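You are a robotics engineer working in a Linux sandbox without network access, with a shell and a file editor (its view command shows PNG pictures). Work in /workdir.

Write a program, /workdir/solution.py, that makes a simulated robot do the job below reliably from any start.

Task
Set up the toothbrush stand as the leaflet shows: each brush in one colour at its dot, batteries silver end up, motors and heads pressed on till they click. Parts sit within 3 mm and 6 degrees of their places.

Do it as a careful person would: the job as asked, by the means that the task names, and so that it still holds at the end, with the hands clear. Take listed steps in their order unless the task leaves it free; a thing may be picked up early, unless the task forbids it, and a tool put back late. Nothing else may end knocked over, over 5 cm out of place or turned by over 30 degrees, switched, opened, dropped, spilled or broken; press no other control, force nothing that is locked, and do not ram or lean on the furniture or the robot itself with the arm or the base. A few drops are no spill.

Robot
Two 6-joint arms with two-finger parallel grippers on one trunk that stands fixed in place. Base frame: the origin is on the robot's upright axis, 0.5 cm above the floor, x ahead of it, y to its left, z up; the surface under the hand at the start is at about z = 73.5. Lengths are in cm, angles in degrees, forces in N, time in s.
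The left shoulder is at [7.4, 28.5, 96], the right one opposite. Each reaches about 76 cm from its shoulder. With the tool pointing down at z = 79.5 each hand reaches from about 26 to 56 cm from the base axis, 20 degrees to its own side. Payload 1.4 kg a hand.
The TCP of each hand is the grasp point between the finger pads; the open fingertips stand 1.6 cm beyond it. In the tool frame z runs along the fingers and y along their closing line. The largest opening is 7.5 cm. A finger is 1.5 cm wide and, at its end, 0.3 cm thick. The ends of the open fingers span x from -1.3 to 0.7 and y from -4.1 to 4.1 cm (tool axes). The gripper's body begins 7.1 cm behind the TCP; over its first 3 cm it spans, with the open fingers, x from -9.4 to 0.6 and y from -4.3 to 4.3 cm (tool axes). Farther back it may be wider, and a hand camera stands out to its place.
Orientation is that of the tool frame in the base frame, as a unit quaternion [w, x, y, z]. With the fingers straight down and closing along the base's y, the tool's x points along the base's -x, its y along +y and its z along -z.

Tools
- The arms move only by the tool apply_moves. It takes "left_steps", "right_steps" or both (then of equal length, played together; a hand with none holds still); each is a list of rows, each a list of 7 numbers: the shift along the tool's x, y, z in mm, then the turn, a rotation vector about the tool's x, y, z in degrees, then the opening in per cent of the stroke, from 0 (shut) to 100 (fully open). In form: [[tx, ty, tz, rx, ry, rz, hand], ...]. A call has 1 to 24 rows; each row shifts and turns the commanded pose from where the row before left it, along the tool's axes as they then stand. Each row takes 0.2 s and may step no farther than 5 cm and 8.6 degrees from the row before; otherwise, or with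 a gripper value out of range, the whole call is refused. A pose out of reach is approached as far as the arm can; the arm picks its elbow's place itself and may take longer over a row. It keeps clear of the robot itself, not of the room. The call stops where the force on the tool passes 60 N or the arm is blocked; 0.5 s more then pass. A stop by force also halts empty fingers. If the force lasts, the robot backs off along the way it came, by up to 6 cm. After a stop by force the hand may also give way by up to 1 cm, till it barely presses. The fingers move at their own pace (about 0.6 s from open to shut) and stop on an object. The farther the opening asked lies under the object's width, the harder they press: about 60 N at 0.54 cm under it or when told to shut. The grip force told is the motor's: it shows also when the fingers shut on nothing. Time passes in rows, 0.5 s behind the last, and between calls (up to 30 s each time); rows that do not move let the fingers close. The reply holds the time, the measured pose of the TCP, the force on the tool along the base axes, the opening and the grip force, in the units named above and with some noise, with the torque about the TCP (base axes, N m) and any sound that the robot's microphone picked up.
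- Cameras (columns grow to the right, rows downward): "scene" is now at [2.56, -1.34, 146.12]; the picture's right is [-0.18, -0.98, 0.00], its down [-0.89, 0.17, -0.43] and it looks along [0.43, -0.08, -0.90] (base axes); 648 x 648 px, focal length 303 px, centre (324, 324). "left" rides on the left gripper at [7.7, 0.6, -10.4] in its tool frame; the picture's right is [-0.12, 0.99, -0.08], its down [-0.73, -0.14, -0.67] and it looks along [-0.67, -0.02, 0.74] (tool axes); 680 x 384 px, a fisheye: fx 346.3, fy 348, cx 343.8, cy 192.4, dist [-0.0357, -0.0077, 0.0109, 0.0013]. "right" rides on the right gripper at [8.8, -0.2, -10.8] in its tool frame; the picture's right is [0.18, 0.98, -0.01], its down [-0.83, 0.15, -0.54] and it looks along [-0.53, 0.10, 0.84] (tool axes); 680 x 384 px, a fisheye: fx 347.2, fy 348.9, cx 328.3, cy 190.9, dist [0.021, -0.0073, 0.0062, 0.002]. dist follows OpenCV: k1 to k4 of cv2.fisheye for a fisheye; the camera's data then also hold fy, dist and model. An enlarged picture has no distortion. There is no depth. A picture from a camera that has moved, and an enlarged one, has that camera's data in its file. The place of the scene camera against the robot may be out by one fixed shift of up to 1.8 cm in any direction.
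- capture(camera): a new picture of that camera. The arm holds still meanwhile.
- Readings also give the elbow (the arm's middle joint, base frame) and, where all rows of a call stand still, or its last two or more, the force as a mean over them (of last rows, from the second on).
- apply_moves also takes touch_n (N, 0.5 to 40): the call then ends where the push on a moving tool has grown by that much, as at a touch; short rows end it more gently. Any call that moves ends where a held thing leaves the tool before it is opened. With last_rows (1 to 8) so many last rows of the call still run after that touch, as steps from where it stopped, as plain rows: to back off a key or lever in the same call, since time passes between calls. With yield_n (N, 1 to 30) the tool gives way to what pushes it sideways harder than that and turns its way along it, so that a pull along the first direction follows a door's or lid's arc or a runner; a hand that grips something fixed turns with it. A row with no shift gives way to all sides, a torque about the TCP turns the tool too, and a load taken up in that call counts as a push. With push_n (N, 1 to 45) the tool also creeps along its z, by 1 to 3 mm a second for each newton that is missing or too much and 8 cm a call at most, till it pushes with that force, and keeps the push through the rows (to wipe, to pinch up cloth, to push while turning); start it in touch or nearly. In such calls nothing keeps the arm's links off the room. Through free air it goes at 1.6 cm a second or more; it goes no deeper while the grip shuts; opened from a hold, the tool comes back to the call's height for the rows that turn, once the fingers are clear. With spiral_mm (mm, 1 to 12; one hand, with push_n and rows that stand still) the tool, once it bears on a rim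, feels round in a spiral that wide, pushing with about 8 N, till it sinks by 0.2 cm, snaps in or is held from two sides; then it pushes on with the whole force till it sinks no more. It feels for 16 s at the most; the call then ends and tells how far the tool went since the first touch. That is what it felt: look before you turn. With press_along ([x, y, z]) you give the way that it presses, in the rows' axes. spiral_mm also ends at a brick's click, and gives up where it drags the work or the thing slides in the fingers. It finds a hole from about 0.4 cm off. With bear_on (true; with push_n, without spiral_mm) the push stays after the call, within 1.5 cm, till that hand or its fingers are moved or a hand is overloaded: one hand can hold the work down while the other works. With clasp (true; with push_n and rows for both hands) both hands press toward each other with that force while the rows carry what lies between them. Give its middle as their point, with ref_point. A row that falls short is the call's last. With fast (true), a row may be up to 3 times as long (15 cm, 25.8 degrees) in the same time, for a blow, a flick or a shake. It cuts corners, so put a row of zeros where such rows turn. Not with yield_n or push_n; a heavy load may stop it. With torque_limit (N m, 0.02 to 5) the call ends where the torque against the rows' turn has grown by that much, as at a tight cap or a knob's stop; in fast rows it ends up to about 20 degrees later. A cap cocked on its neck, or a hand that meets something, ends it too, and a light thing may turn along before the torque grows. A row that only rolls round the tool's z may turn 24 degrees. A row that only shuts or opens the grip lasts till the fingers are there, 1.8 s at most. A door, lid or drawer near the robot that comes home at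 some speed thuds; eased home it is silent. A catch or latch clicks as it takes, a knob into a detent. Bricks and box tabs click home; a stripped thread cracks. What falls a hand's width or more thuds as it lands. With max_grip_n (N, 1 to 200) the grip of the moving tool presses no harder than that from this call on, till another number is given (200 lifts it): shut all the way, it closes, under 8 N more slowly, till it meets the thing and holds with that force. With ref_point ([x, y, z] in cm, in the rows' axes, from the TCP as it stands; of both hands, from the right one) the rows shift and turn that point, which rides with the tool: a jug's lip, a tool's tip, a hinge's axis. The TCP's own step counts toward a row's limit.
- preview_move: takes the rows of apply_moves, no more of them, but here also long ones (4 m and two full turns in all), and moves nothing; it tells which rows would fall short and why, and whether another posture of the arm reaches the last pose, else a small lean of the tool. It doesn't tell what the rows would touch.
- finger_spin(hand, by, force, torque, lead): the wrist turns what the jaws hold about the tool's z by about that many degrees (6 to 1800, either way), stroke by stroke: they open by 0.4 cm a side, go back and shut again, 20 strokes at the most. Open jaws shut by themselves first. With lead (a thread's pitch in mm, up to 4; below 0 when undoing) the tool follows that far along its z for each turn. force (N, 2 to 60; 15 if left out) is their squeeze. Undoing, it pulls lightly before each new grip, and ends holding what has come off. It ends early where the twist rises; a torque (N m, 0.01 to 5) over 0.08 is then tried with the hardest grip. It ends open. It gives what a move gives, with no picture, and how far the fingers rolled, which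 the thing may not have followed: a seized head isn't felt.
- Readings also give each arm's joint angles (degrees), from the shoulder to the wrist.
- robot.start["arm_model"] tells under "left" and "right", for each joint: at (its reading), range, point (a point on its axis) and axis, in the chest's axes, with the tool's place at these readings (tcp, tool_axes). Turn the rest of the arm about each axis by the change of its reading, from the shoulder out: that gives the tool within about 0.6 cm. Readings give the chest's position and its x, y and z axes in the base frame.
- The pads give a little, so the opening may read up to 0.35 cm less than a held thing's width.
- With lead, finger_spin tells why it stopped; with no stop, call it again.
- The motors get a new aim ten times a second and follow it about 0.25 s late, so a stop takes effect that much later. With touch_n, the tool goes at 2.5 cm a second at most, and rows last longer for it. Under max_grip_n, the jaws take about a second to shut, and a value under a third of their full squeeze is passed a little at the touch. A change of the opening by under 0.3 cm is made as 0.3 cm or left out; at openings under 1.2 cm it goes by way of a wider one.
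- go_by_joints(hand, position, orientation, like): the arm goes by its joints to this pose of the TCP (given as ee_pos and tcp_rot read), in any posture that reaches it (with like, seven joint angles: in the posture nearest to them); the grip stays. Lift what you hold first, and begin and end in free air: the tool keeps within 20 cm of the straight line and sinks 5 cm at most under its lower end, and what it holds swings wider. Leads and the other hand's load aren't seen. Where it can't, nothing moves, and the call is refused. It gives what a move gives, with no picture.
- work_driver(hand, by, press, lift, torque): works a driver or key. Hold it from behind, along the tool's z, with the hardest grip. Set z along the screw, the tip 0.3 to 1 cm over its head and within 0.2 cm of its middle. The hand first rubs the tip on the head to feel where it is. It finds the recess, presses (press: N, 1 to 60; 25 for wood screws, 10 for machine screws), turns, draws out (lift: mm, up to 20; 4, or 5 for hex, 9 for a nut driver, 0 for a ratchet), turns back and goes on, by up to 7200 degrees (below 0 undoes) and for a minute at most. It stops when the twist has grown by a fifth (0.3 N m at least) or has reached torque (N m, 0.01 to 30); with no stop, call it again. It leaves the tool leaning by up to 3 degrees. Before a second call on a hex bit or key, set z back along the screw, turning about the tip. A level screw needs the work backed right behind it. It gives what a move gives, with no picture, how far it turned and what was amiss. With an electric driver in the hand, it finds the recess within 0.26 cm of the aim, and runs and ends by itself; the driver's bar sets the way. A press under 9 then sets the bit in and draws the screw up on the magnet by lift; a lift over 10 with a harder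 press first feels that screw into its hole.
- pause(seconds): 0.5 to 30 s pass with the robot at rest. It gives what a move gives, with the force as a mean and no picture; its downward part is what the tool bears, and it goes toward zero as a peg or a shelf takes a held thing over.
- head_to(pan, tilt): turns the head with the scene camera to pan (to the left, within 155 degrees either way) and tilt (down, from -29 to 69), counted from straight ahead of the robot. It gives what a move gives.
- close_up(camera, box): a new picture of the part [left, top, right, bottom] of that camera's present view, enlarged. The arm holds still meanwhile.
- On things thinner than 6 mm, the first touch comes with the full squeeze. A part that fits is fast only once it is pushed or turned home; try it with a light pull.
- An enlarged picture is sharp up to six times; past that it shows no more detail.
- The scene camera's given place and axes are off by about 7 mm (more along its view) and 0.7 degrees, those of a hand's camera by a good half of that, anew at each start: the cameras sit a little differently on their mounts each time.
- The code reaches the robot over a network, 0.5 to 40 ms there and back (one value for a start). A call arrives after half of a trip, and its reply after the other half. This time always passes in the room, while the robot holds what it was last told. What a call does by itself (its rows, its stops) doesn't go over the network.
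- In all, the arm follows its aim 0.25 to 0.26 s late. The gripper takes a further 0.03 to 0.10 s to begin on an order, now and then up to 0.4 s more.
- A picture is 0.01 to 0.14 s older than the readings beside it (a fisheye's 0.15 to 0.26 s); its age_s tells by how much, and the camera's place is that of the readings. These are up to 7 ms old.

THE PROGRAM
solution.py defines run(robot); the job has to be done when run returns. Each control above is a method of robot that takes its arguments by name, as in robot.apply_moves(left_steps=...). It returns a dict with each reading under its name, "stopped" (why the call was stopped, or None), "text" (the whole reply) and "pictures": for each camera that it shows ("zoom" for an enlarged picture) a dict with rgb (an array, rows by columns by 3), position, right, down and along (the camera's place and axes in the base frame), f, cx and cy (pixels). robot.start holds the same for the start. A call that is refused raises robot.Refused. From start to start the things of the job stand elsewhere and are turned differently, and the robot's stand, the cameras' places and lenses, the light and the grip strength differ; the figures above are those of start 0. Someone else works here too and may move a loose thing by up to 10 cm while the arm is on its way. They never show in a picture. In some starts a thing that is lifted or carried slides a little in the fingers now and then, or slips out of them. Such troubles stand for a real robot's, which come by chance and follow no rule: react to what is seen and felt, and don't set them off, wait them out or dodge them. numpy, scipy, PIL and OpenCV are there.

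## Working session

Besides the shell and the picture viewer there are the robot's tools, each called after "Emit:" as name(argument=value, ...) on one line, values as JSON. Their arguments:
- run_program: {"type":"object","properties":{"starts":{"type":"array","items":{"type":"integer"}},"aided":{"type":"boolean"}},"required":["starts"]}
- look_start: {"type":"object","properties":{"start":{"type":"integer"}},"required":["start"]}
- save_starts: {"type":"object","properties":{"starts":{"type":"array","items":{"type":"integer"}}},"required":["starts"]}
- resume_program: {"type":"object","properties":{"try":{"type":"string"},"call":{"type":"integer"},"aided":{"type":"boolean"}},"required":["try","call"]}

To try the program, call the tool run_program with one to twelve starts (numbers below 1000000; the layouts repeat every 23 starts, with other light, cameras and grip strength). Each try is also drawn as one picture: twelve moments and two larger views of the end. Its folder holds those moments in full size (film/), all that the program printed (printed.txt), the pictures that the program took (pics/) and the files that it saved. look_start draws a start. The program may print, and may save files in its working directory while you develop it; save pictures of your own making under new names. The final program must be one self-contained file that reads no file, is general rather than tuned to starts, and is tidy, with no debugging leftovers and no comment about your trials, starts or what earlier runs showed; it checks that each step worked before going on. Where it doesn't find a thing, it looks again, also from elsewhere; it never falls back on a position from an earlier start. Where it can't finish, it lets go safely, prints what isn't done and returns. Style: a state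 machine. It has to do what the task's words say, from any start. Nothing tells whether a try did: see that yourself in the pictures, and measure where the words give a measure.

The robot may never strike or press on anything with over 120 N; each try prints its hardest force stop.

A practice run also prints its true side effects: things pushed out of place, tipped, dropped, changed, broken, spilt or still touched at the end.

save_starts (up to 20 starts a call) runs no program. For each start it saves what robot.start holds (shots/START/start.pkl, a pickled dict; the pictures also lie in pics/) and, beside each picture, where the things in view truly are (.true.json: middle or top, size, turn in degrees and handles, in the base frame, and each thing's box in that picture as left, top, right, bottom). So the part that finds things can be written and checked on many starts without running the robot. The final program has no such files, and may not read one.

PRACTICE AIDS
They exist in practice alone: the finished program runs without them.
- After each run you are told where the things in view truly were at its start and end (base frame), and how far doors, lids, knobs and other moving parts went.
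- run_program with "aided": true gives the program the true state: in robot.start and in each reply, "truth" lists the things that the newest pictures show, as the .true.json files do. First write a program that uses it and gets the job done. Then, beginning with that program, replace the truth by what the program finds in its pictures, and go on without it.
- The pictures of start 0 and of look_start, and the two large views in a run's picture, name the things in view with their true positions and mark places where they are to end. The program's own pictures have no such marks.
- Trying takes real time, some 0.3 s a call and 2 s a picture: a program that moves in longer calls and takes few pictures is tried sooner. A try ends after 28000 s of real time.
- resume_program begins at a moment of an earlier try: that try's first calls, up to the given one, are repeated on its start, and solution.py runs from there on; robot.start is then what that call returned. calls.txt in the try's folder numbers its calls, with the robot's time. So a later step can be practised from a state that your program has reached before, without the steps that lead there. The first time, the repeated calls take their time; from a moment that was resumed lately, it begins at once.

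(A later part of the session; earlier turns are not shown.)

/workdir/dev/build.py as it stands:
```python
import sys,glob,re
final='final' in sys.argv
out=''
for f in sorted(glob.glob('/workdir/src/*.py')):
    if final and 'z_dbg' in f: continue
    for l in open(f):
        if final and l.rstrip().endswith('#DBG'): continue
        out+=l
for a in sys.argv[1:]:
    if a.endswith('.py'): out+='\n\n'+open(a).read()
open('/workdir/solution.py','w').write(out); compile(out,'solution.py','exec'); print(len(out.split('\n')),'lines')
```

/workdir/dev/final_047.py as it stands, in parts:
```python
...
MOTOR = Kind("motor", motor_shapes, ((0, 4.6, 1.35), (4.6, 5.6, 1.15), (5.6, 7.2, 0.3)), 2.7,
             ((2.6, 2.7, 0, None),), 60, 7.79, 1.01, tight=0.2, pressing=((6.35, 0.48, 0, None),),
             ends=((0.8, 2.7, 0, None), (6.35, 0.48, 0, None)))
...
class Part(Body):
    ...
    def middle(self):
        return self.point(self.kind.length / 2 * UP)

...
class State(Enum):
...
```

```bash
cd /workdir && grep -n "leg blue motor\|TROUBLE" runs/044_start1029/log.txt; cat runs/048_start1052/printed.txt; awk '/leg blue motor/{c++} c>=1' runs/044_start1029/log.txt | head -70
```

```text
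405:[344] leg blue motor left cost 25.31 g 140.00 1.10 skew 0.00 None [36.   -3.44 75.33]
417:[356] TROUBLE the blue motor isn't where it was
424:[368] leg blue motor left cost 22.05 g 135.00 1.10 skew 0.00 None [37.28 -3.79 75.33]
446:[399] leg blue motor right cost 8.73 g -40.00 1.10 skew 0.00 None [ 34.   -22.    74.05]
471:[429] leg blue motor right cost 1.85 g 10.00 0.70 skew 0.00 0 [ 46.78 -18.11  81.43]
grasp: the blue motor isn't where it was
Not done: blue motor, blue head, red head, green head, tube, beaker
[344] leg blue motor left cost 25.31 g 140.00 1.10 skew 0.00 None [36.   -3.44 75.33]
[344] == APPROACH blue motor t=522 real=592 MB=235/263
[349] loose blue motor 0.85 0.92 [ 0.07  0.52 -0.26 -0.6  -0.09 -2.8 ]
[349] == GRASP blue motor t=538 real=601 MB=232/263
[351] poise 1 [3, 4] [-0.07 -0.01] 1.76 fold 4.75
[352] dipped [ 0.01 -0.14  0.36] 1.53 [ 1.31  0.3  -0.61]
[353] dipped [-0.03 -0.29  0.32] 1.65 [ 0.22  0.23 -0.77]
[354] dipped [ 0.02 -0.15  0.31] 1.95 [-0.02  0.07 -0.04]
[355] dipped [ 0.01 -0.18  0.25] 1.21 [ 1.03 -1.89  0.89]
[356] moved before picture 0.05
[356] ends 0.31 0.25
[356] loose blue motor 0.00 0.31 [-1.87  7.53 -0.65 -0.04 -0.01  0.42]
[356] TROUBLE the blue motor isn't where it was
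[356] == RECOVER blue motor t=547 real=607 MB=233/263
[359] == CHOOSE blue motor t=552 real=610 MB=233/263
[359] == SEARCH blue motor t=552 real=610 MB=233/263
[363] creep 7.50 [-0.12  0.01  0.01  0.01 -0.29 -0.  ] [-0.29 -1.75 -0.09  0.56 -0.53 -0.8 ]
[368] census blue motor 1.00 [64.4  -0.19 75.36] False True
[368] == CHOOSE blue motor t=566 real=619 MB=242/263
[368] leg blue motor left cost 22.05 g 135.00 1.10 skew 0.00 None [37.28 -3.79 75.33]
[368] == APPROACH blue motor t=566 real=625 MB=234/263
[371] moved before picture 0.05
[371] loose blue motor 0.93 0.91 [-0.29 -0.16  0.15  1.17  0.5   1.13]
[371] == GRASP blue motor t=575 real=630 MB=233/263
[375] poise 3 [3, 4] [0.08 0.08] 1.31 fold 27.09
[376] dipped [0.26 0.04 0.64] 2.02 [ 0.57  0.06 -0.03]
[377] dipped [0.08 0.07 0.02] 2.03 [ 0.57  0.01 -0.08]
[378] loose blue motor 0.87 0.76 [ 0.38  0.09 -0.12 -2.39 -0.97 -1.42]
[378] grasp miss [-0.02  0.22  0.12] gap 4.56
[382] poise 4 [3, 4] [-0.  0.] 0.26 fold 27.25
[384] closed 2.45 2.56 56.60
[385] == CARRY blue motor t=591 real=641 MB=233/263
[390] watch 2 0.88 0.22 32.00
[392] held blue motor [0.54 0.69 0.82] [-0.08  0.03 -0.3   0.34  3.52  0.15]
[392] == SET_DOWN blue motor t=600 real=653 MB=222/263
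[394] set down [ 0.13 -0.13 -0.07 -0.67  0.01  0.03]
[394] == RELEASE blue motor t=604 real=658 MB=222/263
[398] == CHECK blue motor t=610 real=662 MB=222/263
[399] moved before picture 0.04
[399] loose blue motor 0.93 0.91 [ 0.81 -0.23  0.06 -0.06  0.03 -0.2 ]
[399] == CHOOSE blue motor t=610 real=663 MB=233/263
[399] leg blue motor right cost 8.73 g -40.00 1.10 skew 0.00 None [ 34.   -22.    74.05]
[399] == APPROACH blue motor t=610 real=667 MB=234/263
[399] tight route 3.20 2 [3.44 0.76] [17, 11]
[405] moved before picture 0.06
[405] loose blue motor 0.86 0.99 [-0.36  0.37  0.    0.62 -0.36  0.12]
[405] == GRASP blue motor t=628 real=676 MB=233/263
[408] poise 2 [3, 4] [ 0.06 -0.09] 1.27 fold 131.56
[409] dipped [ 0.1  -0.09  0.11] 0.94 [ 2.06  0.11 -0.31]
[410] moved before picture 0.06
[410] loose blue motor 0.50 0.94 [ 0.14 -0.09  0.16  0.05 -0.03 -0.42]
[410] grasp miss [-0.05 -0.02 -0.01] gap 5.76
[411] poise 1 [3, 4] [0.   0.02] 0.01 fold 131.63
[413] closed 2.45 2.56 55.30
[414] == CARRY blue motor t=640 real=684 MB=222/263
[417] tight route 3.20 2 [0.73 1.21] [11, 10]
[420] watch 2 0.00 0.42 68.00
[421] moved before picture 0.06
[422] held blue motor [0.93 0.9 ] [-0.08  0.1  -0.05 -0.32 -0.34 -0.11]
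[422] == SET_DOWN blue motor t=650 real=696 MB=235/263
[424] set down [ 0.29 -0.08  0.06 -0.94 -0.51  0.41]
[424] == RELEASE blue motor t=654 real=700 MB=235/263
[428] == CHECK blue motor t=660 real=704 MB=235/263
[429] moved before picture 0.04
[429] loose blue motor 0.87 0.94 [ 0.12 -0.14 -0.04  0.04 -0.37 -0.14]
[429] == CHOOSE blue motor t=660 real=705 MB=233/263
[429] leg blue motor right cost 1.85 g 10.00 0.70 skew 0.00 0 [ 46.78 -18.11  81.43]
[429] == APPROACH blue motor t=660 real=705 MB=234/263
[429] tight route 3.20 2 [1.05 0.76] [10, 11]
[434] moved before picture 0.06
```

View /workdir/runs/048_start1052/film.png

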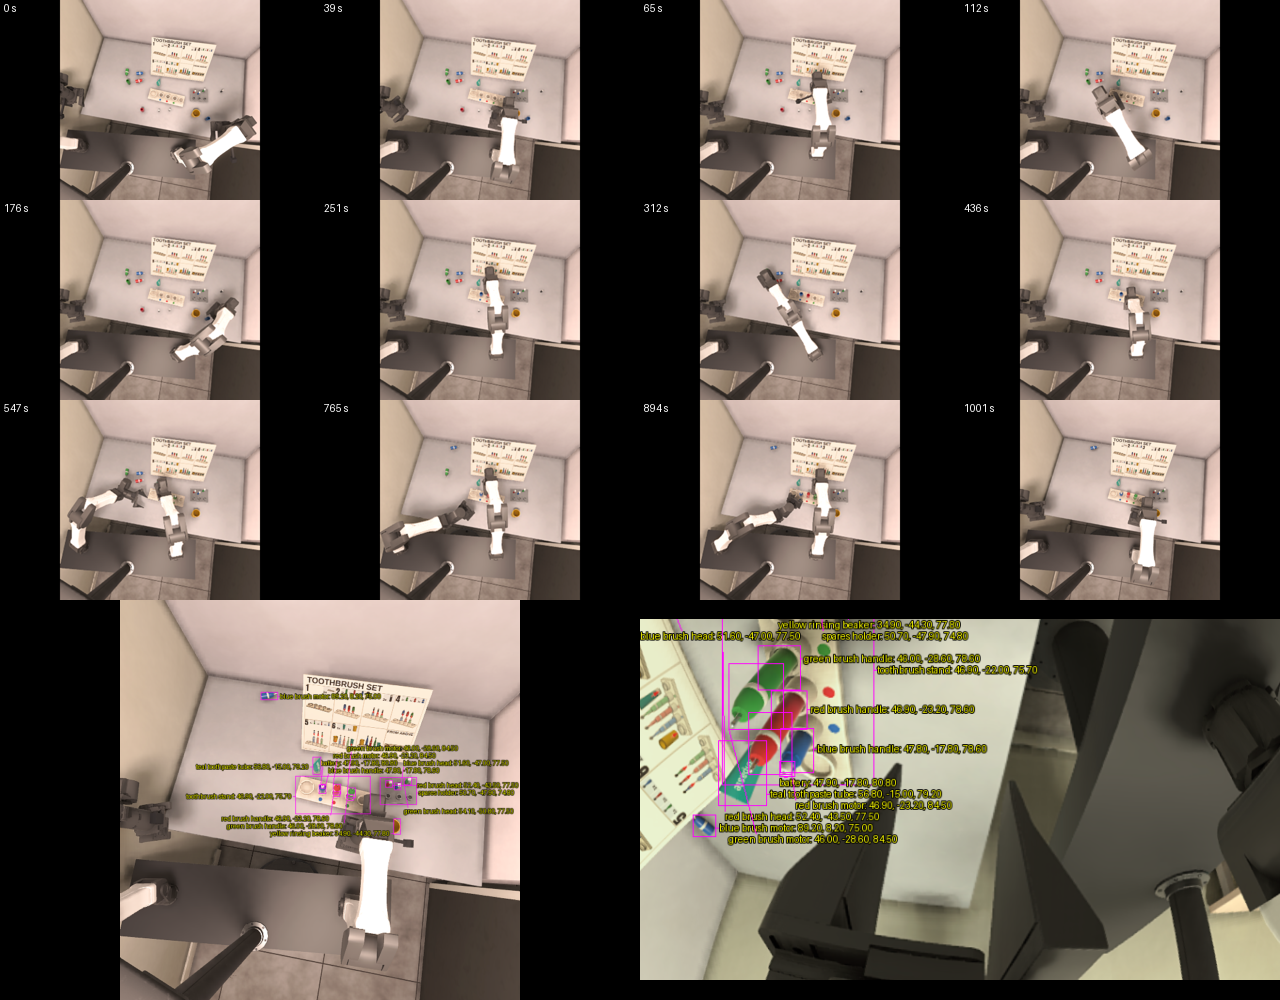

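```bash
cd /workdir && cat src/c_parts.py src/i_track.py; cat dev/x.py | head -40; cat dev/y.py
```

```text
# ------------------------------------------------------------------- parts

COLOURS = ("blue", "red", "green")
SOCKET_X = (-4.74, 0.987, 6.714)
BEAKER_X, TUBE_X, ROW_Y, DOT_Y, PLATE_TOP = -11.475, 12.146, 0.217, -3.278, 1.6
RINGS = [(x, 1.422, 1.975, 4.19) for x in SOCKET_X] + [(BEAKER_X, 2.518, 3.09, 2.765), (TUBE_X, 1.58, 2.074, 2.98)]
HOLDER_TOP = 0.8
TABLE = 73.5    # about where the table is; the stand tells it exactly


def corners(length, width, height):
    return np.array(list(itertools.product((-length / 2, length / 2), (-width / 2, width / 2), (0, height))))


def stand_shapes(colours):
    rings = [Lathe([(outer, PLATE_TOP, "white"), (outer, top, "white"), (inner, top, "white"),
                    (inner, PLATE_TOP, "white")], frame(p=[x, ROW_Y, 0])) for x, inner, outer, top in RINGS]
    dots = [Lathe([(0.8, 0, c), (0, 0, c)], frame(p=[x, DOT_Y, PLATE_TOP + 0.08])) for x, c in zip(SOCKET_X, colours)]
    top = [(sx * (14.555 + d), sy * (4.463 + d), PLATE_TOP - h) for sx in (-1, 1) for sy in (-1, 1)
           for d, h in ((0.02, 0.001), (0.15, 0.04), (0.25, 0.13))]
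    return rings + dots + [Hull(top, "white")]


class Stand(Body):
    """The stand: x runs from the beaker's ring to the tube's, and the dots lie toward -y."""

    def __init__(self, colours, pose, scale):
        super().__init__(stand_shapes(colours), pose, scale)
        self.colours = colours

    @property
    def pitch(self):
        """The step from one socket to the next."""
        return self.scale * (SOCKET_X[1] - SOCKET_X[0]) * self.pose[:3, 0]


def handle_shapes(c):
    return [Lathe([(0, 0, c), (1.25, 0, c), (1.36, 0.15, c), (1.36, 6.192, c), (1.07, 6.192, c), (1.07, 7.078, c),
                   (0.987, 7.2, c), (0.85, 7.2, c), (0.77, 3.2, c), (0, 3.2, c)])]


def battery_shapes(c):
    return [Lathe([(0, 0, c), (0.68, 0, c), (0.724, 0.04, c), (0.724, 3.623, "silver"), (0.71, 4.917, "silver"),
                   (0.678, 4.957, "steel"), (0.28, 4.957, "silver"), (0.28, 5.02, "silver"), (0.254, 5.05, "steel"),
                   (0, 5.05, "steel")])]


def motor_shapes(c):
    return [Lathe([(0, 2.2, c), (1.15, 2.2, c), (1.22, 0, c), (1.34, 0, c), (1.36, 2.62, "white"), (1.36, 3.37, c),
                   (1.31, 4.1, c), (1.19, 4.75, c), (0.906, 5.585, c), (0.24, 5.585, "steel"), (0.24, 7.08, "steel"),
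                   (0.16, 7.2, "steel"), (0, 7.2, "steel")])]


def head_shapes(c):
    return [Lathe([(0, 0, c), (0.728, 0, c), (0.712, 1.79, c), (0.356, 3.38, c), (0.327, 5.15, c)]),
            Lathe([(0, -0.3, "white"), (0.655, -0.3, "white"), (0.655, 0.3, "white"), (0.585, 0.3, "white"),
                   (0.585, 0.99, "white"), (0, 0.99, "white")], frame(about(0, 90 * DEG), [0, 0, 5.7]))]


def tube_shapes(c):
    rings = ((1.64, 1.58, 3.27), (1.86, 1.257, 6), (2.09, 0.688, 9), (2.28, 0.083, 11.65))
    return [Hull(np.vstack([oval(*ring, 24) for ring in rings]), c, creases=True),
            Lathe([(0, 0, "white"), (1.39, 0, "white"), (1.51, 0.15, "white"), (1.505, 2.11, c), (1.57, 2.11, c),
                   (1.6, 2.77, "white"), (1.598, 3.27, c), (1.3, 3.37, c)])]


def beaker_shapes(c):
    return [Lathe([(0, 0, c), (2.3, 0, c), (2.845, 8.5, c), (2.78, 8.6, c), (2.5, 8.6, c), (2.0, 0.4, c), (0, 0.4, c)])]


@dataclass(eq=False)
class Kind:
    """One sort of part, at the size that goes with a 30 cm stand; heights count from its foot."""
    name: str
    shapes: object
    tiers: tuple        # (from, to, radius) of the cylinders that enclose it
    patch: float        # the height of the middle of its own colour
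    grips: tuple        # where it may be held: (height, width, cost, bearings of the hand or None for any)
    squeeze: float
    seat: float         # the height of its foot over the stand's underside, once it is home
    entry: float        # how far it travels from the mouth of its place until it is home
    period: int = 0     # the turn after which it looks the same again, or 0 if it is round
    drop: float = 0.0   # how far short of home the fingers have to let it go
    tight: float = 0.0  # how far short of home it stays until it is pressed and clicks
    pressing: tuple = ()    # where it is better held for that, if it has to be taken anew
    ends: tuple = ()        # where else it may be held, if it lies too far off
    flare: float = 0.0  # how much wider than at a grip it may be further up

    @property
    def length(self):
        return self.tiers[-1][1]

    @property
    def radius(self):
        return self.tiers[0][2]


HANDLE = Kind("handle", handle_shapes, ((0, 6.2, 1.35), (6.2, 7.2, 1.07)), 3.5,
              ((5.0, 2.7, 0, None),), 30, 1.6, 2.6)
BATTERY = Kind("battery", battery_shapes, ((0, 5.05, 0.71),), 1.8,
               ((4.2, 1.44, 0, None),), 25, 4.95, 3.85, drop=1.35)
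MOTOR = Kind("motor", motor_shapes, ((0, 4.6, 1.35), (4.6, 5.6, 1.15), (5.6, 7.2, 0.3)), 2.7,
             ((2.6, 2.7, 0, None),), 60, 7.79, 1.01, tight=0.2, pressing=((6.35, 0.48, 0, None),),
             ends=((0.8, 2.7, 0, None), (6.35, 0.48, 0, None)))
HEAD = Kind("head", head_shapes, ((0, 2.6, 0.72), (2.6, 5.0, 0.5), (5.0, 6.36, 0.85)), 2.0,
            ((5.7, 1.31, 0, (0, 180)), (5.7, 1.31, 0.5, (90, 270)), (1.4, 1.43, 4, None)), 60, 13.4, 1.6,
            period=360, tight=1.2)
TUBE = Kind("tube", tube_shapes, ((0, 2.1, 1.5), (2.1, 7.0, 1.95), (7.0, 11.6, 2.3)), 6.8,
            ((9.2, 1.45, 0, (0, 180)), (7.5, 4.2, 2.5, (90, 270)), (3.4, 3.25, 4, None)), 22, 1.6, 1.4,
            period=180, flare=0.4)
BEAKER = Kind("beaker", beaker_shapes, ((0, 4.3, 2.55), (4.3, 8.6, 2.85)), 4.5,
              ((7.6, 5.69, 0, None),), 25, 1.6, 1.2)
STEPS = ((HANDLE,), (BATTERY,), (MOTOR,), (HEAD,), (TUBE, BEAKER))
KINDS_OF = {**{c: (HANDLE, MOTOR, HEAD) for c in COLOURS}, "black": (BATTERY,), "teal": (TUBE,), "yellow": (BEAKER,)}


class Part(Body):
    """A part of the set. Its state is "missing", "loose", "held", "placed" (at its place) or "home"."""

    def __init__(self, kind, colour, pose=None, scale=1.0):
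        super().__init__(kind.shapes(colour), pose, scale)
        self.kind, self.colour, self.state = kind, colour, "missing"
        self.socket, self.clicked = None, False
        self.sought = self.legs = self.presses = 0
        self.failures = []      # the tool's poses at the tries that went wrong

    def __str__(self):
        return self.kind.name if self.colour not in COLOURS else f"{self.colour} {self.kind.name}"

    @property
    def axis(self):
        return self.pose[:3, 2]

    @property
    def middle(self):
        return self.point(self.kind.length / 2 * UP)

    @property
    def upright(self):
        return self.axis[2] > 0.9

    def swung(self, angle, height=None):
        """Its pose when turned on the table about a spot on its axis, or else the one where it is held."""
        pivot = self.point((height or self.kind.grips[0][0]) * UP)
        return frame(about(2, angle), pivot) @ frame(p=-pivot) @ self.pose

    def lost(self):
        """Notes that the part isn't where it was thought to be, and returns that trouble."""
        self.sought *= self.state == "missing"
        self.state, self.socket, self.clicked = "missing", None, False
        return Trouble(f"the {self} isn't where it was")

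    def skin(self):
        """Points all over the part, in its own axes."""
        return self.scale * np.vstack([oval(r, r, h, 6 if r < 1 else 10) for low, high, r in self.kind.tiers
                                       for h in np.linspace(low, high, 2 + int((high - low) / 3))])


FINGERTIPS = np.array([0, 0, 1.6])


def finger_shapes(opening):
    tip = [(0.53, 0, 1.6), (0.53, 0.28, 1.6), (-0.7, 0, 1.6), (-0.7, 0.28, 1.6)]
    kink = [(0.5, 0, -0.92), (0.5, 0.73, -0.92), (-2.45, -0.03, -0.92), (-2.45, 0.44, -0.92)]
    root = [(0.65, 0.3, -5.4), (0.65, 2.43, -5.4), (-6.5, 0.53, -3.6), (-6.5, 1.2, -3.6), (-6.5, 0.3, -5.4)]
    return [Hull([(x, side * (opening / 2 + t), z) for x, t, z in piece], "robot")
            for side in (1, -1) for piece in (tip + kink, kink + root)]


def palm_shapes(opening):
    half = opening / 2 + 3.6
    outline = ((1.2, -5.0), (1.2, -10), (-9.5, -10), (-9.5, -3.3))
    return [Hull([(x, y, z) for x, z in outline for y in (-half, half)], "robot")]


def rod(a, b, r):
    length = norm(b - a)
    return Lathe([(0, -r, "robot"), (r, -r, "robot"), (r, length + r, "robot"), (0, length + r, "robot")],
                 frame(turn_onto(UP, b - a), a))


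SHELF = frame(p=[2, 0, 79.5]), (28, 86, 5.7)    # the plate that carries the arms: its underside and size
TRUNK = [Body([Hull(corners(*SHELF[1]), "robot")], SHELF[0]), Body([rod(85 * UP, 135 * UP, 3.5)], np.eye(4))]


def hand_balls(opening):
    """Balls (x, y, z, radius) in the tool's axes that fill the fingers, the gripper and its camera."""
    balls = []
    for z, back, front_t, back_t, count in ((1.45, -0.75, 0.3, 0.3, 3), (0.6, -1.4, 0.46, 0.36, 3),
                                            (-0.3, -2.0, 0.62, 0.42, 4), (-1.3, -3.0, 0.9, 0.6, 5),
                                            (-2.4, -4.7, 1.3, 0.9, 5), (-3.7, -6.5, 1.8, 1.3, 5),
                                            (-5.7, -9.4, 2.5, 3.3, 6)):
        for s in np.linspace(0, 1, count):
            r = (front_t + s * (back_t - front_t)) / 2
            x = (0.58 - front_t / 2) * (1 - s) + (back + back_t / 2) * s
            balls += [(x, side * (opening / 2 + r), z, r) for side in (1, -1)]
    balls += [(x, y, -8.6, 1.9) for x in (-0.9, -4.4, -7.9) for y in (-3.2, 0, 3.2)]
    balls += [(-4.4, 0, -12, 3.3), (-4.4, 0, -16.6, 3.5), (1, 0, -13, 1.2), (3.5, 0, -13, 1.2), (6, 0, -13, 1.2)]
    return np.array(balls)


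# ------------------------------------------------ following parts close up

def trust(view, point):
    """The information that a view gives on a point. Along the line of sight there is only the apparent size to go by."""
    line = point - view.eye
    return np.linalg.inv(view.error ** 2 * np.eye(3) + 0.02 ** 2 * np.outer(line, line))


def best_fit(views, part, others, poses, information, reach, keep=2, prior=None):
    """Fits the part from the most likely of some poses, and leaves it at the best fit. Returns its share of edges."""
    def promise(view):
        k = max(1, round(0.35 * reach / view.pixel_size(part.middle)))
        return best_shift([Outline(view, part, others, 2.0 * k, 0.8 * k)], k, k)[1]

    scores, fits = [], []
    for part.pose in poses:
        scores.append(sum(map(promise, views)) if len(poses) > keep else 0)
    for i in np.argsort(scores)[-keep:]:
        part.pose = poses[i]
        fit = Fit().loosen(part, information(part), prior)
        for view in map(copy.copy, views):
            fit.loosen(view, block_diag(trust(view, part.middle), 1e9 * np.eye(3))).watch([view], [part], others)
        fits.append((fit.solve(narrowing(views[0], part.middle, reach)).share(part), part.pose))
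    share, part.pose = max(fits, key=lambda found: found[0])
    return share


def aimed(view, part, others, reach, level):
    """The part's pose, shifted by up to reach (cm) so that its outline falls on edges of the picture."""
    pixels = reach / view.pixel_size(part.middle)
    k = math.ceil(pixels / 24)
    shift = best_shift([Outline(view, part, others, 4 + k, 0.8 * k)], pixels, k)[0]
    return slid(part, view.eye, view.rays(view.project(part.middle) + shift), level)


def track_loose(view, part, others, reach=2.4):
    """Fits a part that rests on the table to a view, within reach (cm) of where it was. Tells whether it is there."""
    def patch():
        return Patch(view, part.colour, part.point(part.kind.patch * UP), 2.1 * part.kind.length)

    def fitted(pose, doubt):
        part.pose = pose
        poses = [pose, aimed(view, part, others, reach, 10 * reach ** 2)]
        patch().lay(part, round(5 * reach))
        share = best_fit([view], part, others, [*poses, part.pose], lambda p: resting(p, 0.5, 0.25), 0.35, 3)
        if part.kind.period and reach > 1:
            turns = frame(about(2, np.arange(0, part.kind.period, 10) * DEG - part.kind.period * DEG / 2))
            share = best_fit([view], part, others, part.pose @ turns, lambda p: resting(p, 0.5, 0.25), 0.3, 6)
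        return share - doubt, part.pose

    before, end_for_end = part.pose, part.swung(math.pi, part.kind.patch)
    fits = [fitted(before, 0)]
    if fits[0][0] < 0.6 and reach < 1:
        part.pose = before
        return track_loose(view, part, others)
    if fits[0][0] < 0.88 and reach > 1 and not part.upright:
        fits.append(fitted(end_for_end, 0.1))
        log('ends', fits[0][0], fits[1][0] + 0.1)  #DBG
    share, found = max(fits, key=lambda fit: fit[0])
    part.pose = found
    overlap = patch().lay(part, 2)
    part.pose = found  #DBG
    log('loose', part, overlap, share, difference(part.pose, before) / np.repeat([1, DEG], 3)); show([view], [part], others)  #DBG
    part.pose = found if share + 0.3 * overlap > 0.72 else before
    return part.pose is found


def pivoting(part, point, information):
    """The leeway of a part's pose, given that of its point."""
    A = np.eye(6)
    A[:3, 3:] = np.cross(np.eye(3), point - part.pose[:3, 3]).T
    return A.T @ information @ A


def track_held(views, pinch, others):
    """Finds how the part sits in the fingers of the hand that took the first view. Tells whether it is there."""
    arm, tool = views[0].arm, views[0].tool
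    part, point, expected = arm.held, apply(tool, pinch), tool @ arm.hold
    ways = arm.hold[:3, 2], np.cross(arm.hold[:3, 2], [0, 1, 0])

    def give(p):
        return pivoting(p, point, leeway([0.25, 0.1, 0.25], [1.5, 3, 1], tool[:3, :3]))

    def slipped(rolls, pitches, slides, asides=(0,)):
        return [tool @ frame(about(1, b * DEG) @ about(0, a * DEG), pinch) @ frame(p=np.dot(slide, ways) - pinch) @ arm.hold
                for a, b, *slide in itertools.product(rolls, pitches, slides, asides)]

    found = [(best_fit(views, part, others, [expected], give, 0.3), part.pose)]
    for view in (v for v in views[1:] if v.error >= 0.3 and found[0][0] < 0.7):     # these are only roughly placed
        pixels = 1.8 / view.pixel_size(point)
        aim_view(view, [part], others, pixels, math.ceil(pixels / 16))
    found.append((best_fit(views, part, others, slipped((0,), (0,), (-0.4, 0.4)), give, 0.3, 2, expected) - 0.025, part.pose))
    if found[0][0] < 0.82:
        poses = slipped((-3.5, 0, 3.5), range(-6, 7, 3), (-0.45, 0, 0.45))
        found.append((best_fit(views, part, others, poses, give, 0.3, 3, expected) - 0.03, part.pose))
    if max(share for share, _ in found) < 0.65:
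        poses = slipped((0,), range(-36, 37, 6), np.arange(-2.4, 2.5, 0.4))
        poses += slipped((0,), (-4, 0, 4), np.arange(-2.8, 1.7, 0.4), np.arange(-2, 2.1, 0.5))
        found.append((best_fit(views, part, others, poses, give, 0.5, 6) - 0.15, part.pose))
    share, pose = max(found, key=lambda f: f[0])
    log('held', part, np.array([f[0] for f in found]), difference(inv(tool) @ pose, arm.hold) / np.repeat([1, DEG], 3))  #DBG
    if share > 0.4:
        arm.hold = inv(tool) @ pose
    part.pose = tool @ arm.hold
    show(views, [part], others)  #DBG
    return share > 0.4


def track_placed(views, part, home, others):
    """Finds a part at its place, where it may stand high, turned or askew. Returns its share of edges."""
    kind, lifts = part.kind, np.arange(0, part.kind.entry + 0.3, 0.3)
    poses = [shifted(home, h * UP) for h in lifts]
    poses += [home @ frame(about(2, a * DEG)) for a in range(-kind.period // 2, kind.period // 2, 15)]
    play = leeway([0.08, 0.08, 0.3], [2, 2, 8] if kind.tight else [0.8, 0.8, 8])
    found = [(best_fit(views, part, others, [home], lambda p: play, 0.3), part.pose)]
    if found[0][0] < 0.9:
        found.append((best_fit(views, part, others, poses, lambda p: play, 0.3, 3) - (0.04 if kind.period else 0.08),
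                      part.pose))
    if max(share for share, _ in found) < 0.6:
        poses = [nudged(home, np.r_[h * UP, a * DEG * heading(b * DEG)])
                 for h in lifts[1::2] for a in (7, 14, 21, 28) for b in range(0, 360, 24)]
        found.append((best_fit(views, part, others, poses, lambda p: leeway(0.4, [5, 5, 15]), 0.6, 6) - 0.12, part.pose))
    share, part.pose = max(found, key=lambda f: f[0])
    log('check', part, np.array([f[0] for f in found]), difference(part.pose, home) / np.repeat([1, DEG], 3), part.clicked)  #DBG
    show(views, [part], others)  #DBG
    return share


def track_stand(view, stand, mounted, others, reach):
    """Sets the pose of a hand's view by the stand and the parts on it, searching wider than reach (cm) if need be.
    Returns their share of edges, or 0 if it didn't work."""
    given, bodies, pixel = view.pose, [stand, *mounted], view.pixel_size(view.focus)
    found = [(0.4, given)]
    tries = [(reach, 0, 0), (reach + 1.2, 0, 0.04), (reach + 2.2, 0, 0.08)] + [(2.4, 1, 0.12), (2.4, -1, 0.12)] * (reach >= 1)
    for reach, sockets, doubt in tries:
        view.pose, pixels = shifted(given, sockets * stand.pitch), reach / pixel
        fit = Fit().loosen(view, leeway(0.4 * reach, 1.0 * reach)).watch([view], bodies, others)
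        if reach > 0.4:
            aim_view(view, bodies, others, pixels, math.ceil(pixels / 10))
        good, count = sum(fit.solve(narrowing(view, view.focus, min(reach, 0.45))).support.values())
        log('stand', view.arm.side, good, count, difference(view.pose, given) / np.repeat([1, DEG], 3), 'wide' * bool(doubt))  #DBG
        found.append((good / max(count, 100) - doubt, view.pose))
        if found[-1][0] > (0.68 if len(tries) > 3 else 0.6) or count < 40:
            break
    share, view.pose = max(found, key=lambda f: f[0])
    return 0 if view.pose is given else share


def track_base(view, base, others):
    """Shifts a view so that it shows one part on the stand just where it is; the parts have some play there."""
    given = view.pose
    fit = Fit().loosen(view, leeway(0.1, 0.002)).watch([view], [base], [b for b in others if b is not base])
    good, count = fit.solve(narrowing(view, view.focus, 0.2, 3)).support[id(base)]
    log('base', view.eye - given[:3, 3], good, count)  #DBG
    if good < max(70, 0.6 * count):
        view.pose, view.error = given, 0.2
import os
_start = int(os.getcwd().split('start')[-1]) if 'start' in os.getcwd() else 0
_rng = np.random.default_rng(_start)
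_todo = [['handle', 'head'], ['battery', 'tube'], ['motor', 'beaker', 'STAND'], ['head', 'battery', 'STAND']][_start % 4]
_hover, _choose = Job.hover, Job.choose


def hover(self, arm, T, height):
    if arm.held and arm.held.kind.name in _todo and self.leg.socket is not None and (_rng.random() < 0.5 or arm.held.colour not in ('red', 'blue')):
        _todo.remove(arm.held.kind.name)
        path = self.world.space(arm.other).route(arm, self.above(arm, T, height))
        if path is not None:
            path = np.vstack([np.linspace(a, b, 6) for a, b in zip([arm.posture, *path], path)])
            xy = arm.kin.forward(path)[:, :2, 3]
            gone = np.r_[0, np.cumsum(np.linalg.norm(np.diff(xy, axis=0), axis=1))]
            arm.follow(path[:1 + np.argmax(gone >= _rng.uniform(0, 0.8) * gone[-1])], 0.8, 0)
            log('INJECT drop', arm.held, arm.held.pose[:3, 3])
            arm.grip(arm.opening + 1); arm.grip(0)
            raise Trouble('injected drop')
    _hover(self, arm, T, height)


def choose(self):
    if 'STAND' in _todo and self.leg and self.leg.part.state == 'home' and _rng.random() < 0.15:
        _todo.remove('STAND')
        x = np.r_[_rng.uniform(3, 8) * heading(_rng.uniform(0, 6.3)), 0, 0, _rng.uniform(-8, 8) * DEG]
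        log('INJECT stand', x)
        self.world.move_stand(nudged(self.world.stand.pose, x))
    return _choose(self)


Job.hover, Job.choose = hover, choose
def debug_run(robot):
    L=[]
    with open('/workdir/runs/044_start1032/rec.pkl','rb') as f:
        while True:
            try: L.append(pickle.load(f))
            except EOFError: break
    E={e['n']:e for e in L}
    def rep(r): print([(t['centre'],t['yaw'],t['tilt']) for t in r['truth'] if 'tube' in t['name']],r['stopped'],r['right_ee_pos'],r['right_opening'],r['right_grip_force'])
    rep(robot.apply_moves(**dict(E[859]['k'],max_grip_n=30)))
    for n in (860,861,862): rep(getattr(robot,E[n]['name'])(**{k:v for k,v in E[n]['k'].items() if k!='max_grip_n'}))
```

```bash
cd /workdir && cat > dev/s1.py <<'EOF'
def STOP(job):
    if not job.world or not job.leg: return False
    m = next(p for p in job.world.parts if p.kind is MOTOR and p.colour == 'blue')
    return job.state is State.CHOOSE and (m.state == 'home' or m.state == 'loose' and m.legs and m.middle[0] < 55)
EOF
python3 dev/build.py dev/s1.py
```

```text
3085 lines
```

Emit:
run_program(starts=[1052,1075,1098,1121], aided=true)

```text
start 1052: the program ran to its end; ended at 597 s after 392 calls; force stops 0; side effects: none; picture: runs/049_start1052/film.png
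truly, at the start (base frame, cm): toothbrush stand middle [46.9, -22.0, 75.7], turned -100.0 degrees; blue brush handle middle [32.1, -53.7, 77.1], turned -62.0 degrees; battery middle [35.6, -17.0, 76.1], turned -83.0 degrees; red brush handle middle [34.9, -4.4, 77.1], turned -152.0 degrees; battery middle [36.8, -25.2, 76.1], turned -95.0 degrees; green brush handle middle [56.6, 9.0, 77.1], turned 166.0 degrees; battery middle [55.2, -65.6, 76.1], turned 102.0 degrees; yellow rinsing beaker middle [34.9, -44.3, 77.8], turned -47.0 degrees; teal toothpaste tube middle [56.8, -15.0, 79.2], turned -38.0 degrees; blue brush motor middle [65.8, 0.4, 75.0], turned -81.0 degrees; blue brush head middle [51.6, -47.0, 77.5], turned -85.0 degrees; red brush motor middle [59.3, 0.4, 75.0], turned -73.0 degrees; red brush head middle [52.4, -43.5, 77.5], turned -88.0 degrees; green brush motor middle [65.1, 11.9, 75.0], turned 180.0 degrees; green brush head middle [54.1, -50.8, 77.5], turned -104.0 degrees; spares holder middle [50.7, -47.9, 74.8], turned -89.0 degrees
truly, at the end (base frame, cm): toothbrush stand middle [46.9, -22.0, 75.7], turned -100.0 degrees; blue brush handle middle [47.8, -17.9, 78.6], turned -5.0 degrees; battery middle [46.1, -28.5, 80.8], turned -97.0 degrees; red brush handle middle [46.9, -23.2, 78.6], turned -164.0 degrees; battery middle [47.8, -17.9, 80.8], turned -80.0 degrees; green brush handle middle [46.0, -28.5, 78.6], turned 128.0 degrees; battery middle [46.9, -23.1, 80.8], turned 151.0 degrees; yellow rinsing beaker middle [34.9, -44.3, 77.8], turned -47.0 degrees; teal toothpaste tube middle [56.8, -15.0, 79.2], turned -38.0 degrees; blue brush motor middle [37.1, -6.5, 75.0], turned -30.0 degrees; blue brush head middle [51.6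, -47.0, 77.5], turned -85.0 degrees; red brush motor middle [59.3, 0.4, 75.0], turned -73.0 degrees; red brush head middle [52.4, -43.5, 77.5], turned -88.0 degrees; green brush motor middle [65.1, 11.9, 75.0], turned 180.0 degrees; green brush head middle [54.1, -50.8, 77.5], turned -104.0 degrees; spares holder middle [50.7, -47.9, 74.8], turned -89.0 degrees

start 1075: the program ran to its end; ended at 600 s after 390 calls; force stops 0; side effects: none; picture: runs/049_start1075/film.png
truly, at the start (base frame, cm): toothbrush stand middle [46.9, -22.0, 75.7], turned -100.0 degrees; blue brush handle middle [32.1, -53.7, 77.1], turned -62.0 degrees; battery middle [35.6, -17.0, 76.1], turned -83.0 degrees; red brush handle middle [34.9, -4.4, 77.1], turned -152.0 degrees; battery middle [36.8, -25.2, 76.1], turned -95.0 degrees; green brush handle middle [56.6, 9.0, 77.1], turned 166.0 degrees; battery middle [55.2, -65.6, 76.1], turned 102.0 degrees; yellow rinsing beaker middle [34.9, -44.3, 77.8], turned -47.0 degrees; teal toothpaste tube middle [56.8, -15.0, 79.2], turned -38.0 degrees; blue brush motor middle [65.8, 0.4, 75.0], turned -81.0 degrees; blue brush head middle [51.6, -47.0, 77.5], turned -85.0 degrees; red brush motor middle [59.3, 0.4, 75.0], turned -73.0 degrees; red brush head middle [52.4, -43.5, 77.5], turned -88.0 degrees; green brush motor middle [65.1, 11.9, 75.0], turned 180.0 degrees; green brush head middle [54.1, -50.8, 77.5], turned -104.0 degrees; spares holder middle [50.7, -47.9, 74.8], turned -89.0 degrees
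truly, at the end (base frame, cm): toothbrush stand middle [47.1, -22.1, 75.7], turned -99.0 degrees; blue brush handle middle [48.0, -17.8, 78.6], turned -6.0 degrees; battery middle [46.3, -28.6, 80.8], turned -100.0 degrees; red brush handle middle [47.2, -23.2, 78.6], turned -164.0 degrees; battery middle [48.0, -17.8, 80.8], turned -139.0 degrees; green brush handle middle [46.3, -28.6, 78.6], turned 125.0 degrees; battery middle [47.2, -23.1, 80.8], turned 151.0 degrees; yellow rinsing beaker middle [34.9, -44.3, 77.8], turned -47.0 degrees; teal toothpaste tube middle [56.8, -15.0, 79.2], turned -38.0 degrees; blue brush motor middle [36.8, -6.3, 75.0], turned -30.0 degrees; blue brush head middle [51.6, -47.0, 77.5], turned -85.0 degrees; red brush motor middle [59.3, 0.4, 75.0], turned -73.0 degrees; red brush head middle [52.4, -43.5, 77.5], turned -88.0 degrees; green brush motor middle [65.1, 11.9, 75.0], turned 180.0 degrees; green brush head middle [54.1, -50.8, 77.5], turned -104.0 degrees; spares holder middle [50.7, -47.9, 74.8], turned -89.0 degrees

start 1098: the program ran to its end; ended at 975 s after 673 calls; force stops 0; side effects: none; picture: runs/049_start1098/film.png
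truly, at the start (base frame, cm): toothbrush stand middle [46.9, -22.0, 75.7], turned -100.0 degrees; blue brush handle middle [32.1, -53.7, 77.1], turned -62.0 degrees; battery middle [35.6, -17.0, 76.1], turned -83.0 degrees; red brush handle middle [34.9, -4.4, 77.1], turned -152.0 degrees; battery middle [36.8, -25.2, 76.1], turned -95.0 degrees; green brush handle middle [56.6, 9.0, 77.1], turned 166.0 degrees; battery middle [55.2, -65.6, 76.1], turned 102.0 degrees; yellow rinsing beaker middle [34.9, -44.3, 77.8], turned -47.0 degrees; teal toothpaste tube middle [56.8, -15.0, 79.2], turned -38.0 degrees; blue brush motor middle [65.8, 0.4, 75.0], turned -81.0 degrees; blue brush head middle [51.6, -47.0, 77.5], turned -85.0 degrees; red brush motor middle [59.3, 0.4, 75.0], turned -73.0 degrees; red brush head middle [52.4, -43.5, 77.5], turned -88.0 degrees; green brush motor middle [65.1, 11.9, 75.0], turned 180.0 degrees; green brush head middle [54.1, -50.8, 77.5], turned -104.0 degrees; spares holder middle [50.7, -47.9, 74.8], turned -89.0 degrees
truly, at the end (base frame, cm): toothbrush stand middle [46.9, -22.0, 75.7], turned -100.0 degrees; blue brush handle middle [47.9, -17.9, 78.6], turned -3.0 degrees; battery middle [45.9, -28.6, 80.8], turned -104.0 degrees; red brush handle middle [46.9, -23.2, 78.6], turned -162.0 degrees; battery middle [46.9, -23.2, 80.8], turned -88.0 degrees; green brush handle middle [46.0, -28.6, 78.6], turned 124.0 degrees; battery middle [47.9, -17.8, 80.8], turned 162.0 degrees; yellow rinsing beaker middle [34.9, -44.3, 77.8], turned -47.0 degrees; teal toothpaste tube middle [56.8, -15.0, 79.2], turned -38.0 degrees; blue brush motor middle [35.9, -6.3, 75.0], turned -29.0 degrees; blue brush head middle [51.6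, -47.0, 77.5], turned -85.0 degrees; red brush motor middle [46.9, -23.2, 84.5], turned 115.0 degrees; red brush head middle [52.4, -43.5, 77.5], turned -88.0 degrees; green brush motor middle [46.0, -28.6, 84.5], turned 11.0 degrees; green brush head middle [54.1, -50.8, 77.5], turned -104.0 degrees; spares holder middle [50.7, -47.9, 74.8], turned -89.0 degrees
grasp: the blue motor isn't where it was
grasp: the fingers don't get around the blue motor

start 1121: the program ran to its end; ended at 662 s after 453 calls; force stops 0; side effects: none; picture: runs/049_start1121/film.png
truly, at the start (base frame, cm): toothbrush stand middle [46.9, -22.0, 75.7], turned -100.0 degrees; blue brush handle middle [32.1, -53.7, 77.1], turned -62.0 degrees; battery middle [35.6, -17.0, 76.1], turned -83.0 degrees; red brush handle middle [34.9, -4.4, 77.1], turned -152.0 degrees; battery middle [36.8, -25.2, 76.1], turned -95.0 degrees; green brush handle middle [56.6, 9.0, 77.1], turned 166.0 degrees; battery middle [55.1, -65.6, 76.1], turned 102.0 degrees; yellow rinsing beaker middle [34.9, -44.3, 77.8], turned -47.0 degrees; teal toothpaste tube middle [56.8, -15.0, 79.2], turned -38.0 degrees; blue brush motor middle [65.8, 0.4, 75.0], turned -81.0 degrees; blue brush head middle [51.6, -47.0, 77.5], turned -85.0 degrees; red brush motor middle [59.3, 0.4, 75.0], turned -73.0 degrees; red brush head middle [52.4, -43.5, 77.5], turned -88.0 degrees; green brush motor middle [65.1, 11.9, 75.0], turned 180.0 degrees; green brush head middle [54.1, -50.8, 77.5], turned -104.0 degrees; spares holder middle [50.7, -47.9, 74.8], turned -89.0 degrees
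truly, at the end (base frame, cm): toothbrush stand middle [46.9, -22.0, 75.7], turned -100.0 degrees; blue brush handle middle [47.8, -17.9, 78.6], turned -1.0 degrees; battery middle [46.0, -28.5, 80.8], turned -101.0 degrees; red brush handle middle [46.9, -23.2, 78.6], turned -161.0 degrees; battery middle [46.9, -23.2, 80.8], turned -85.0 degrees; green brush handle middle [46.0, -28.5, 78.6], turned 120.0 degrees; battery middle [47.8, -18.0, 80.8], turned 163.0 degrees; yellow rinsing beaker middle [34.9, -44.3, 77.8], turned -47.0 degrees; teal toothpaste tube middle [56.8, -15.0, 79.2], turned -38.0 degrees; blue brush motor middle [36.4, -6.2, 75.0], turned -29.0 degrees; blue brush head middle [51.6, -47.0, 77.5], turned -85.0 degrees; red brush motor middle [59.3, 0.4, 75.0], turned -73.0 degrees; red brush head middle [52.4, -43.5, 77.5], turned -88.0 degrees; green brush motor middle [65.1, 11.9, 75.0], turned 180.0 degrees; green brush head middle [54.1, -50.8, 77.5], turned -104.0 degrees; spares holder middle [50.7, -47.9, 74.8], turned -89.0 degrees
grasp: the blue motor isn't where it was
```

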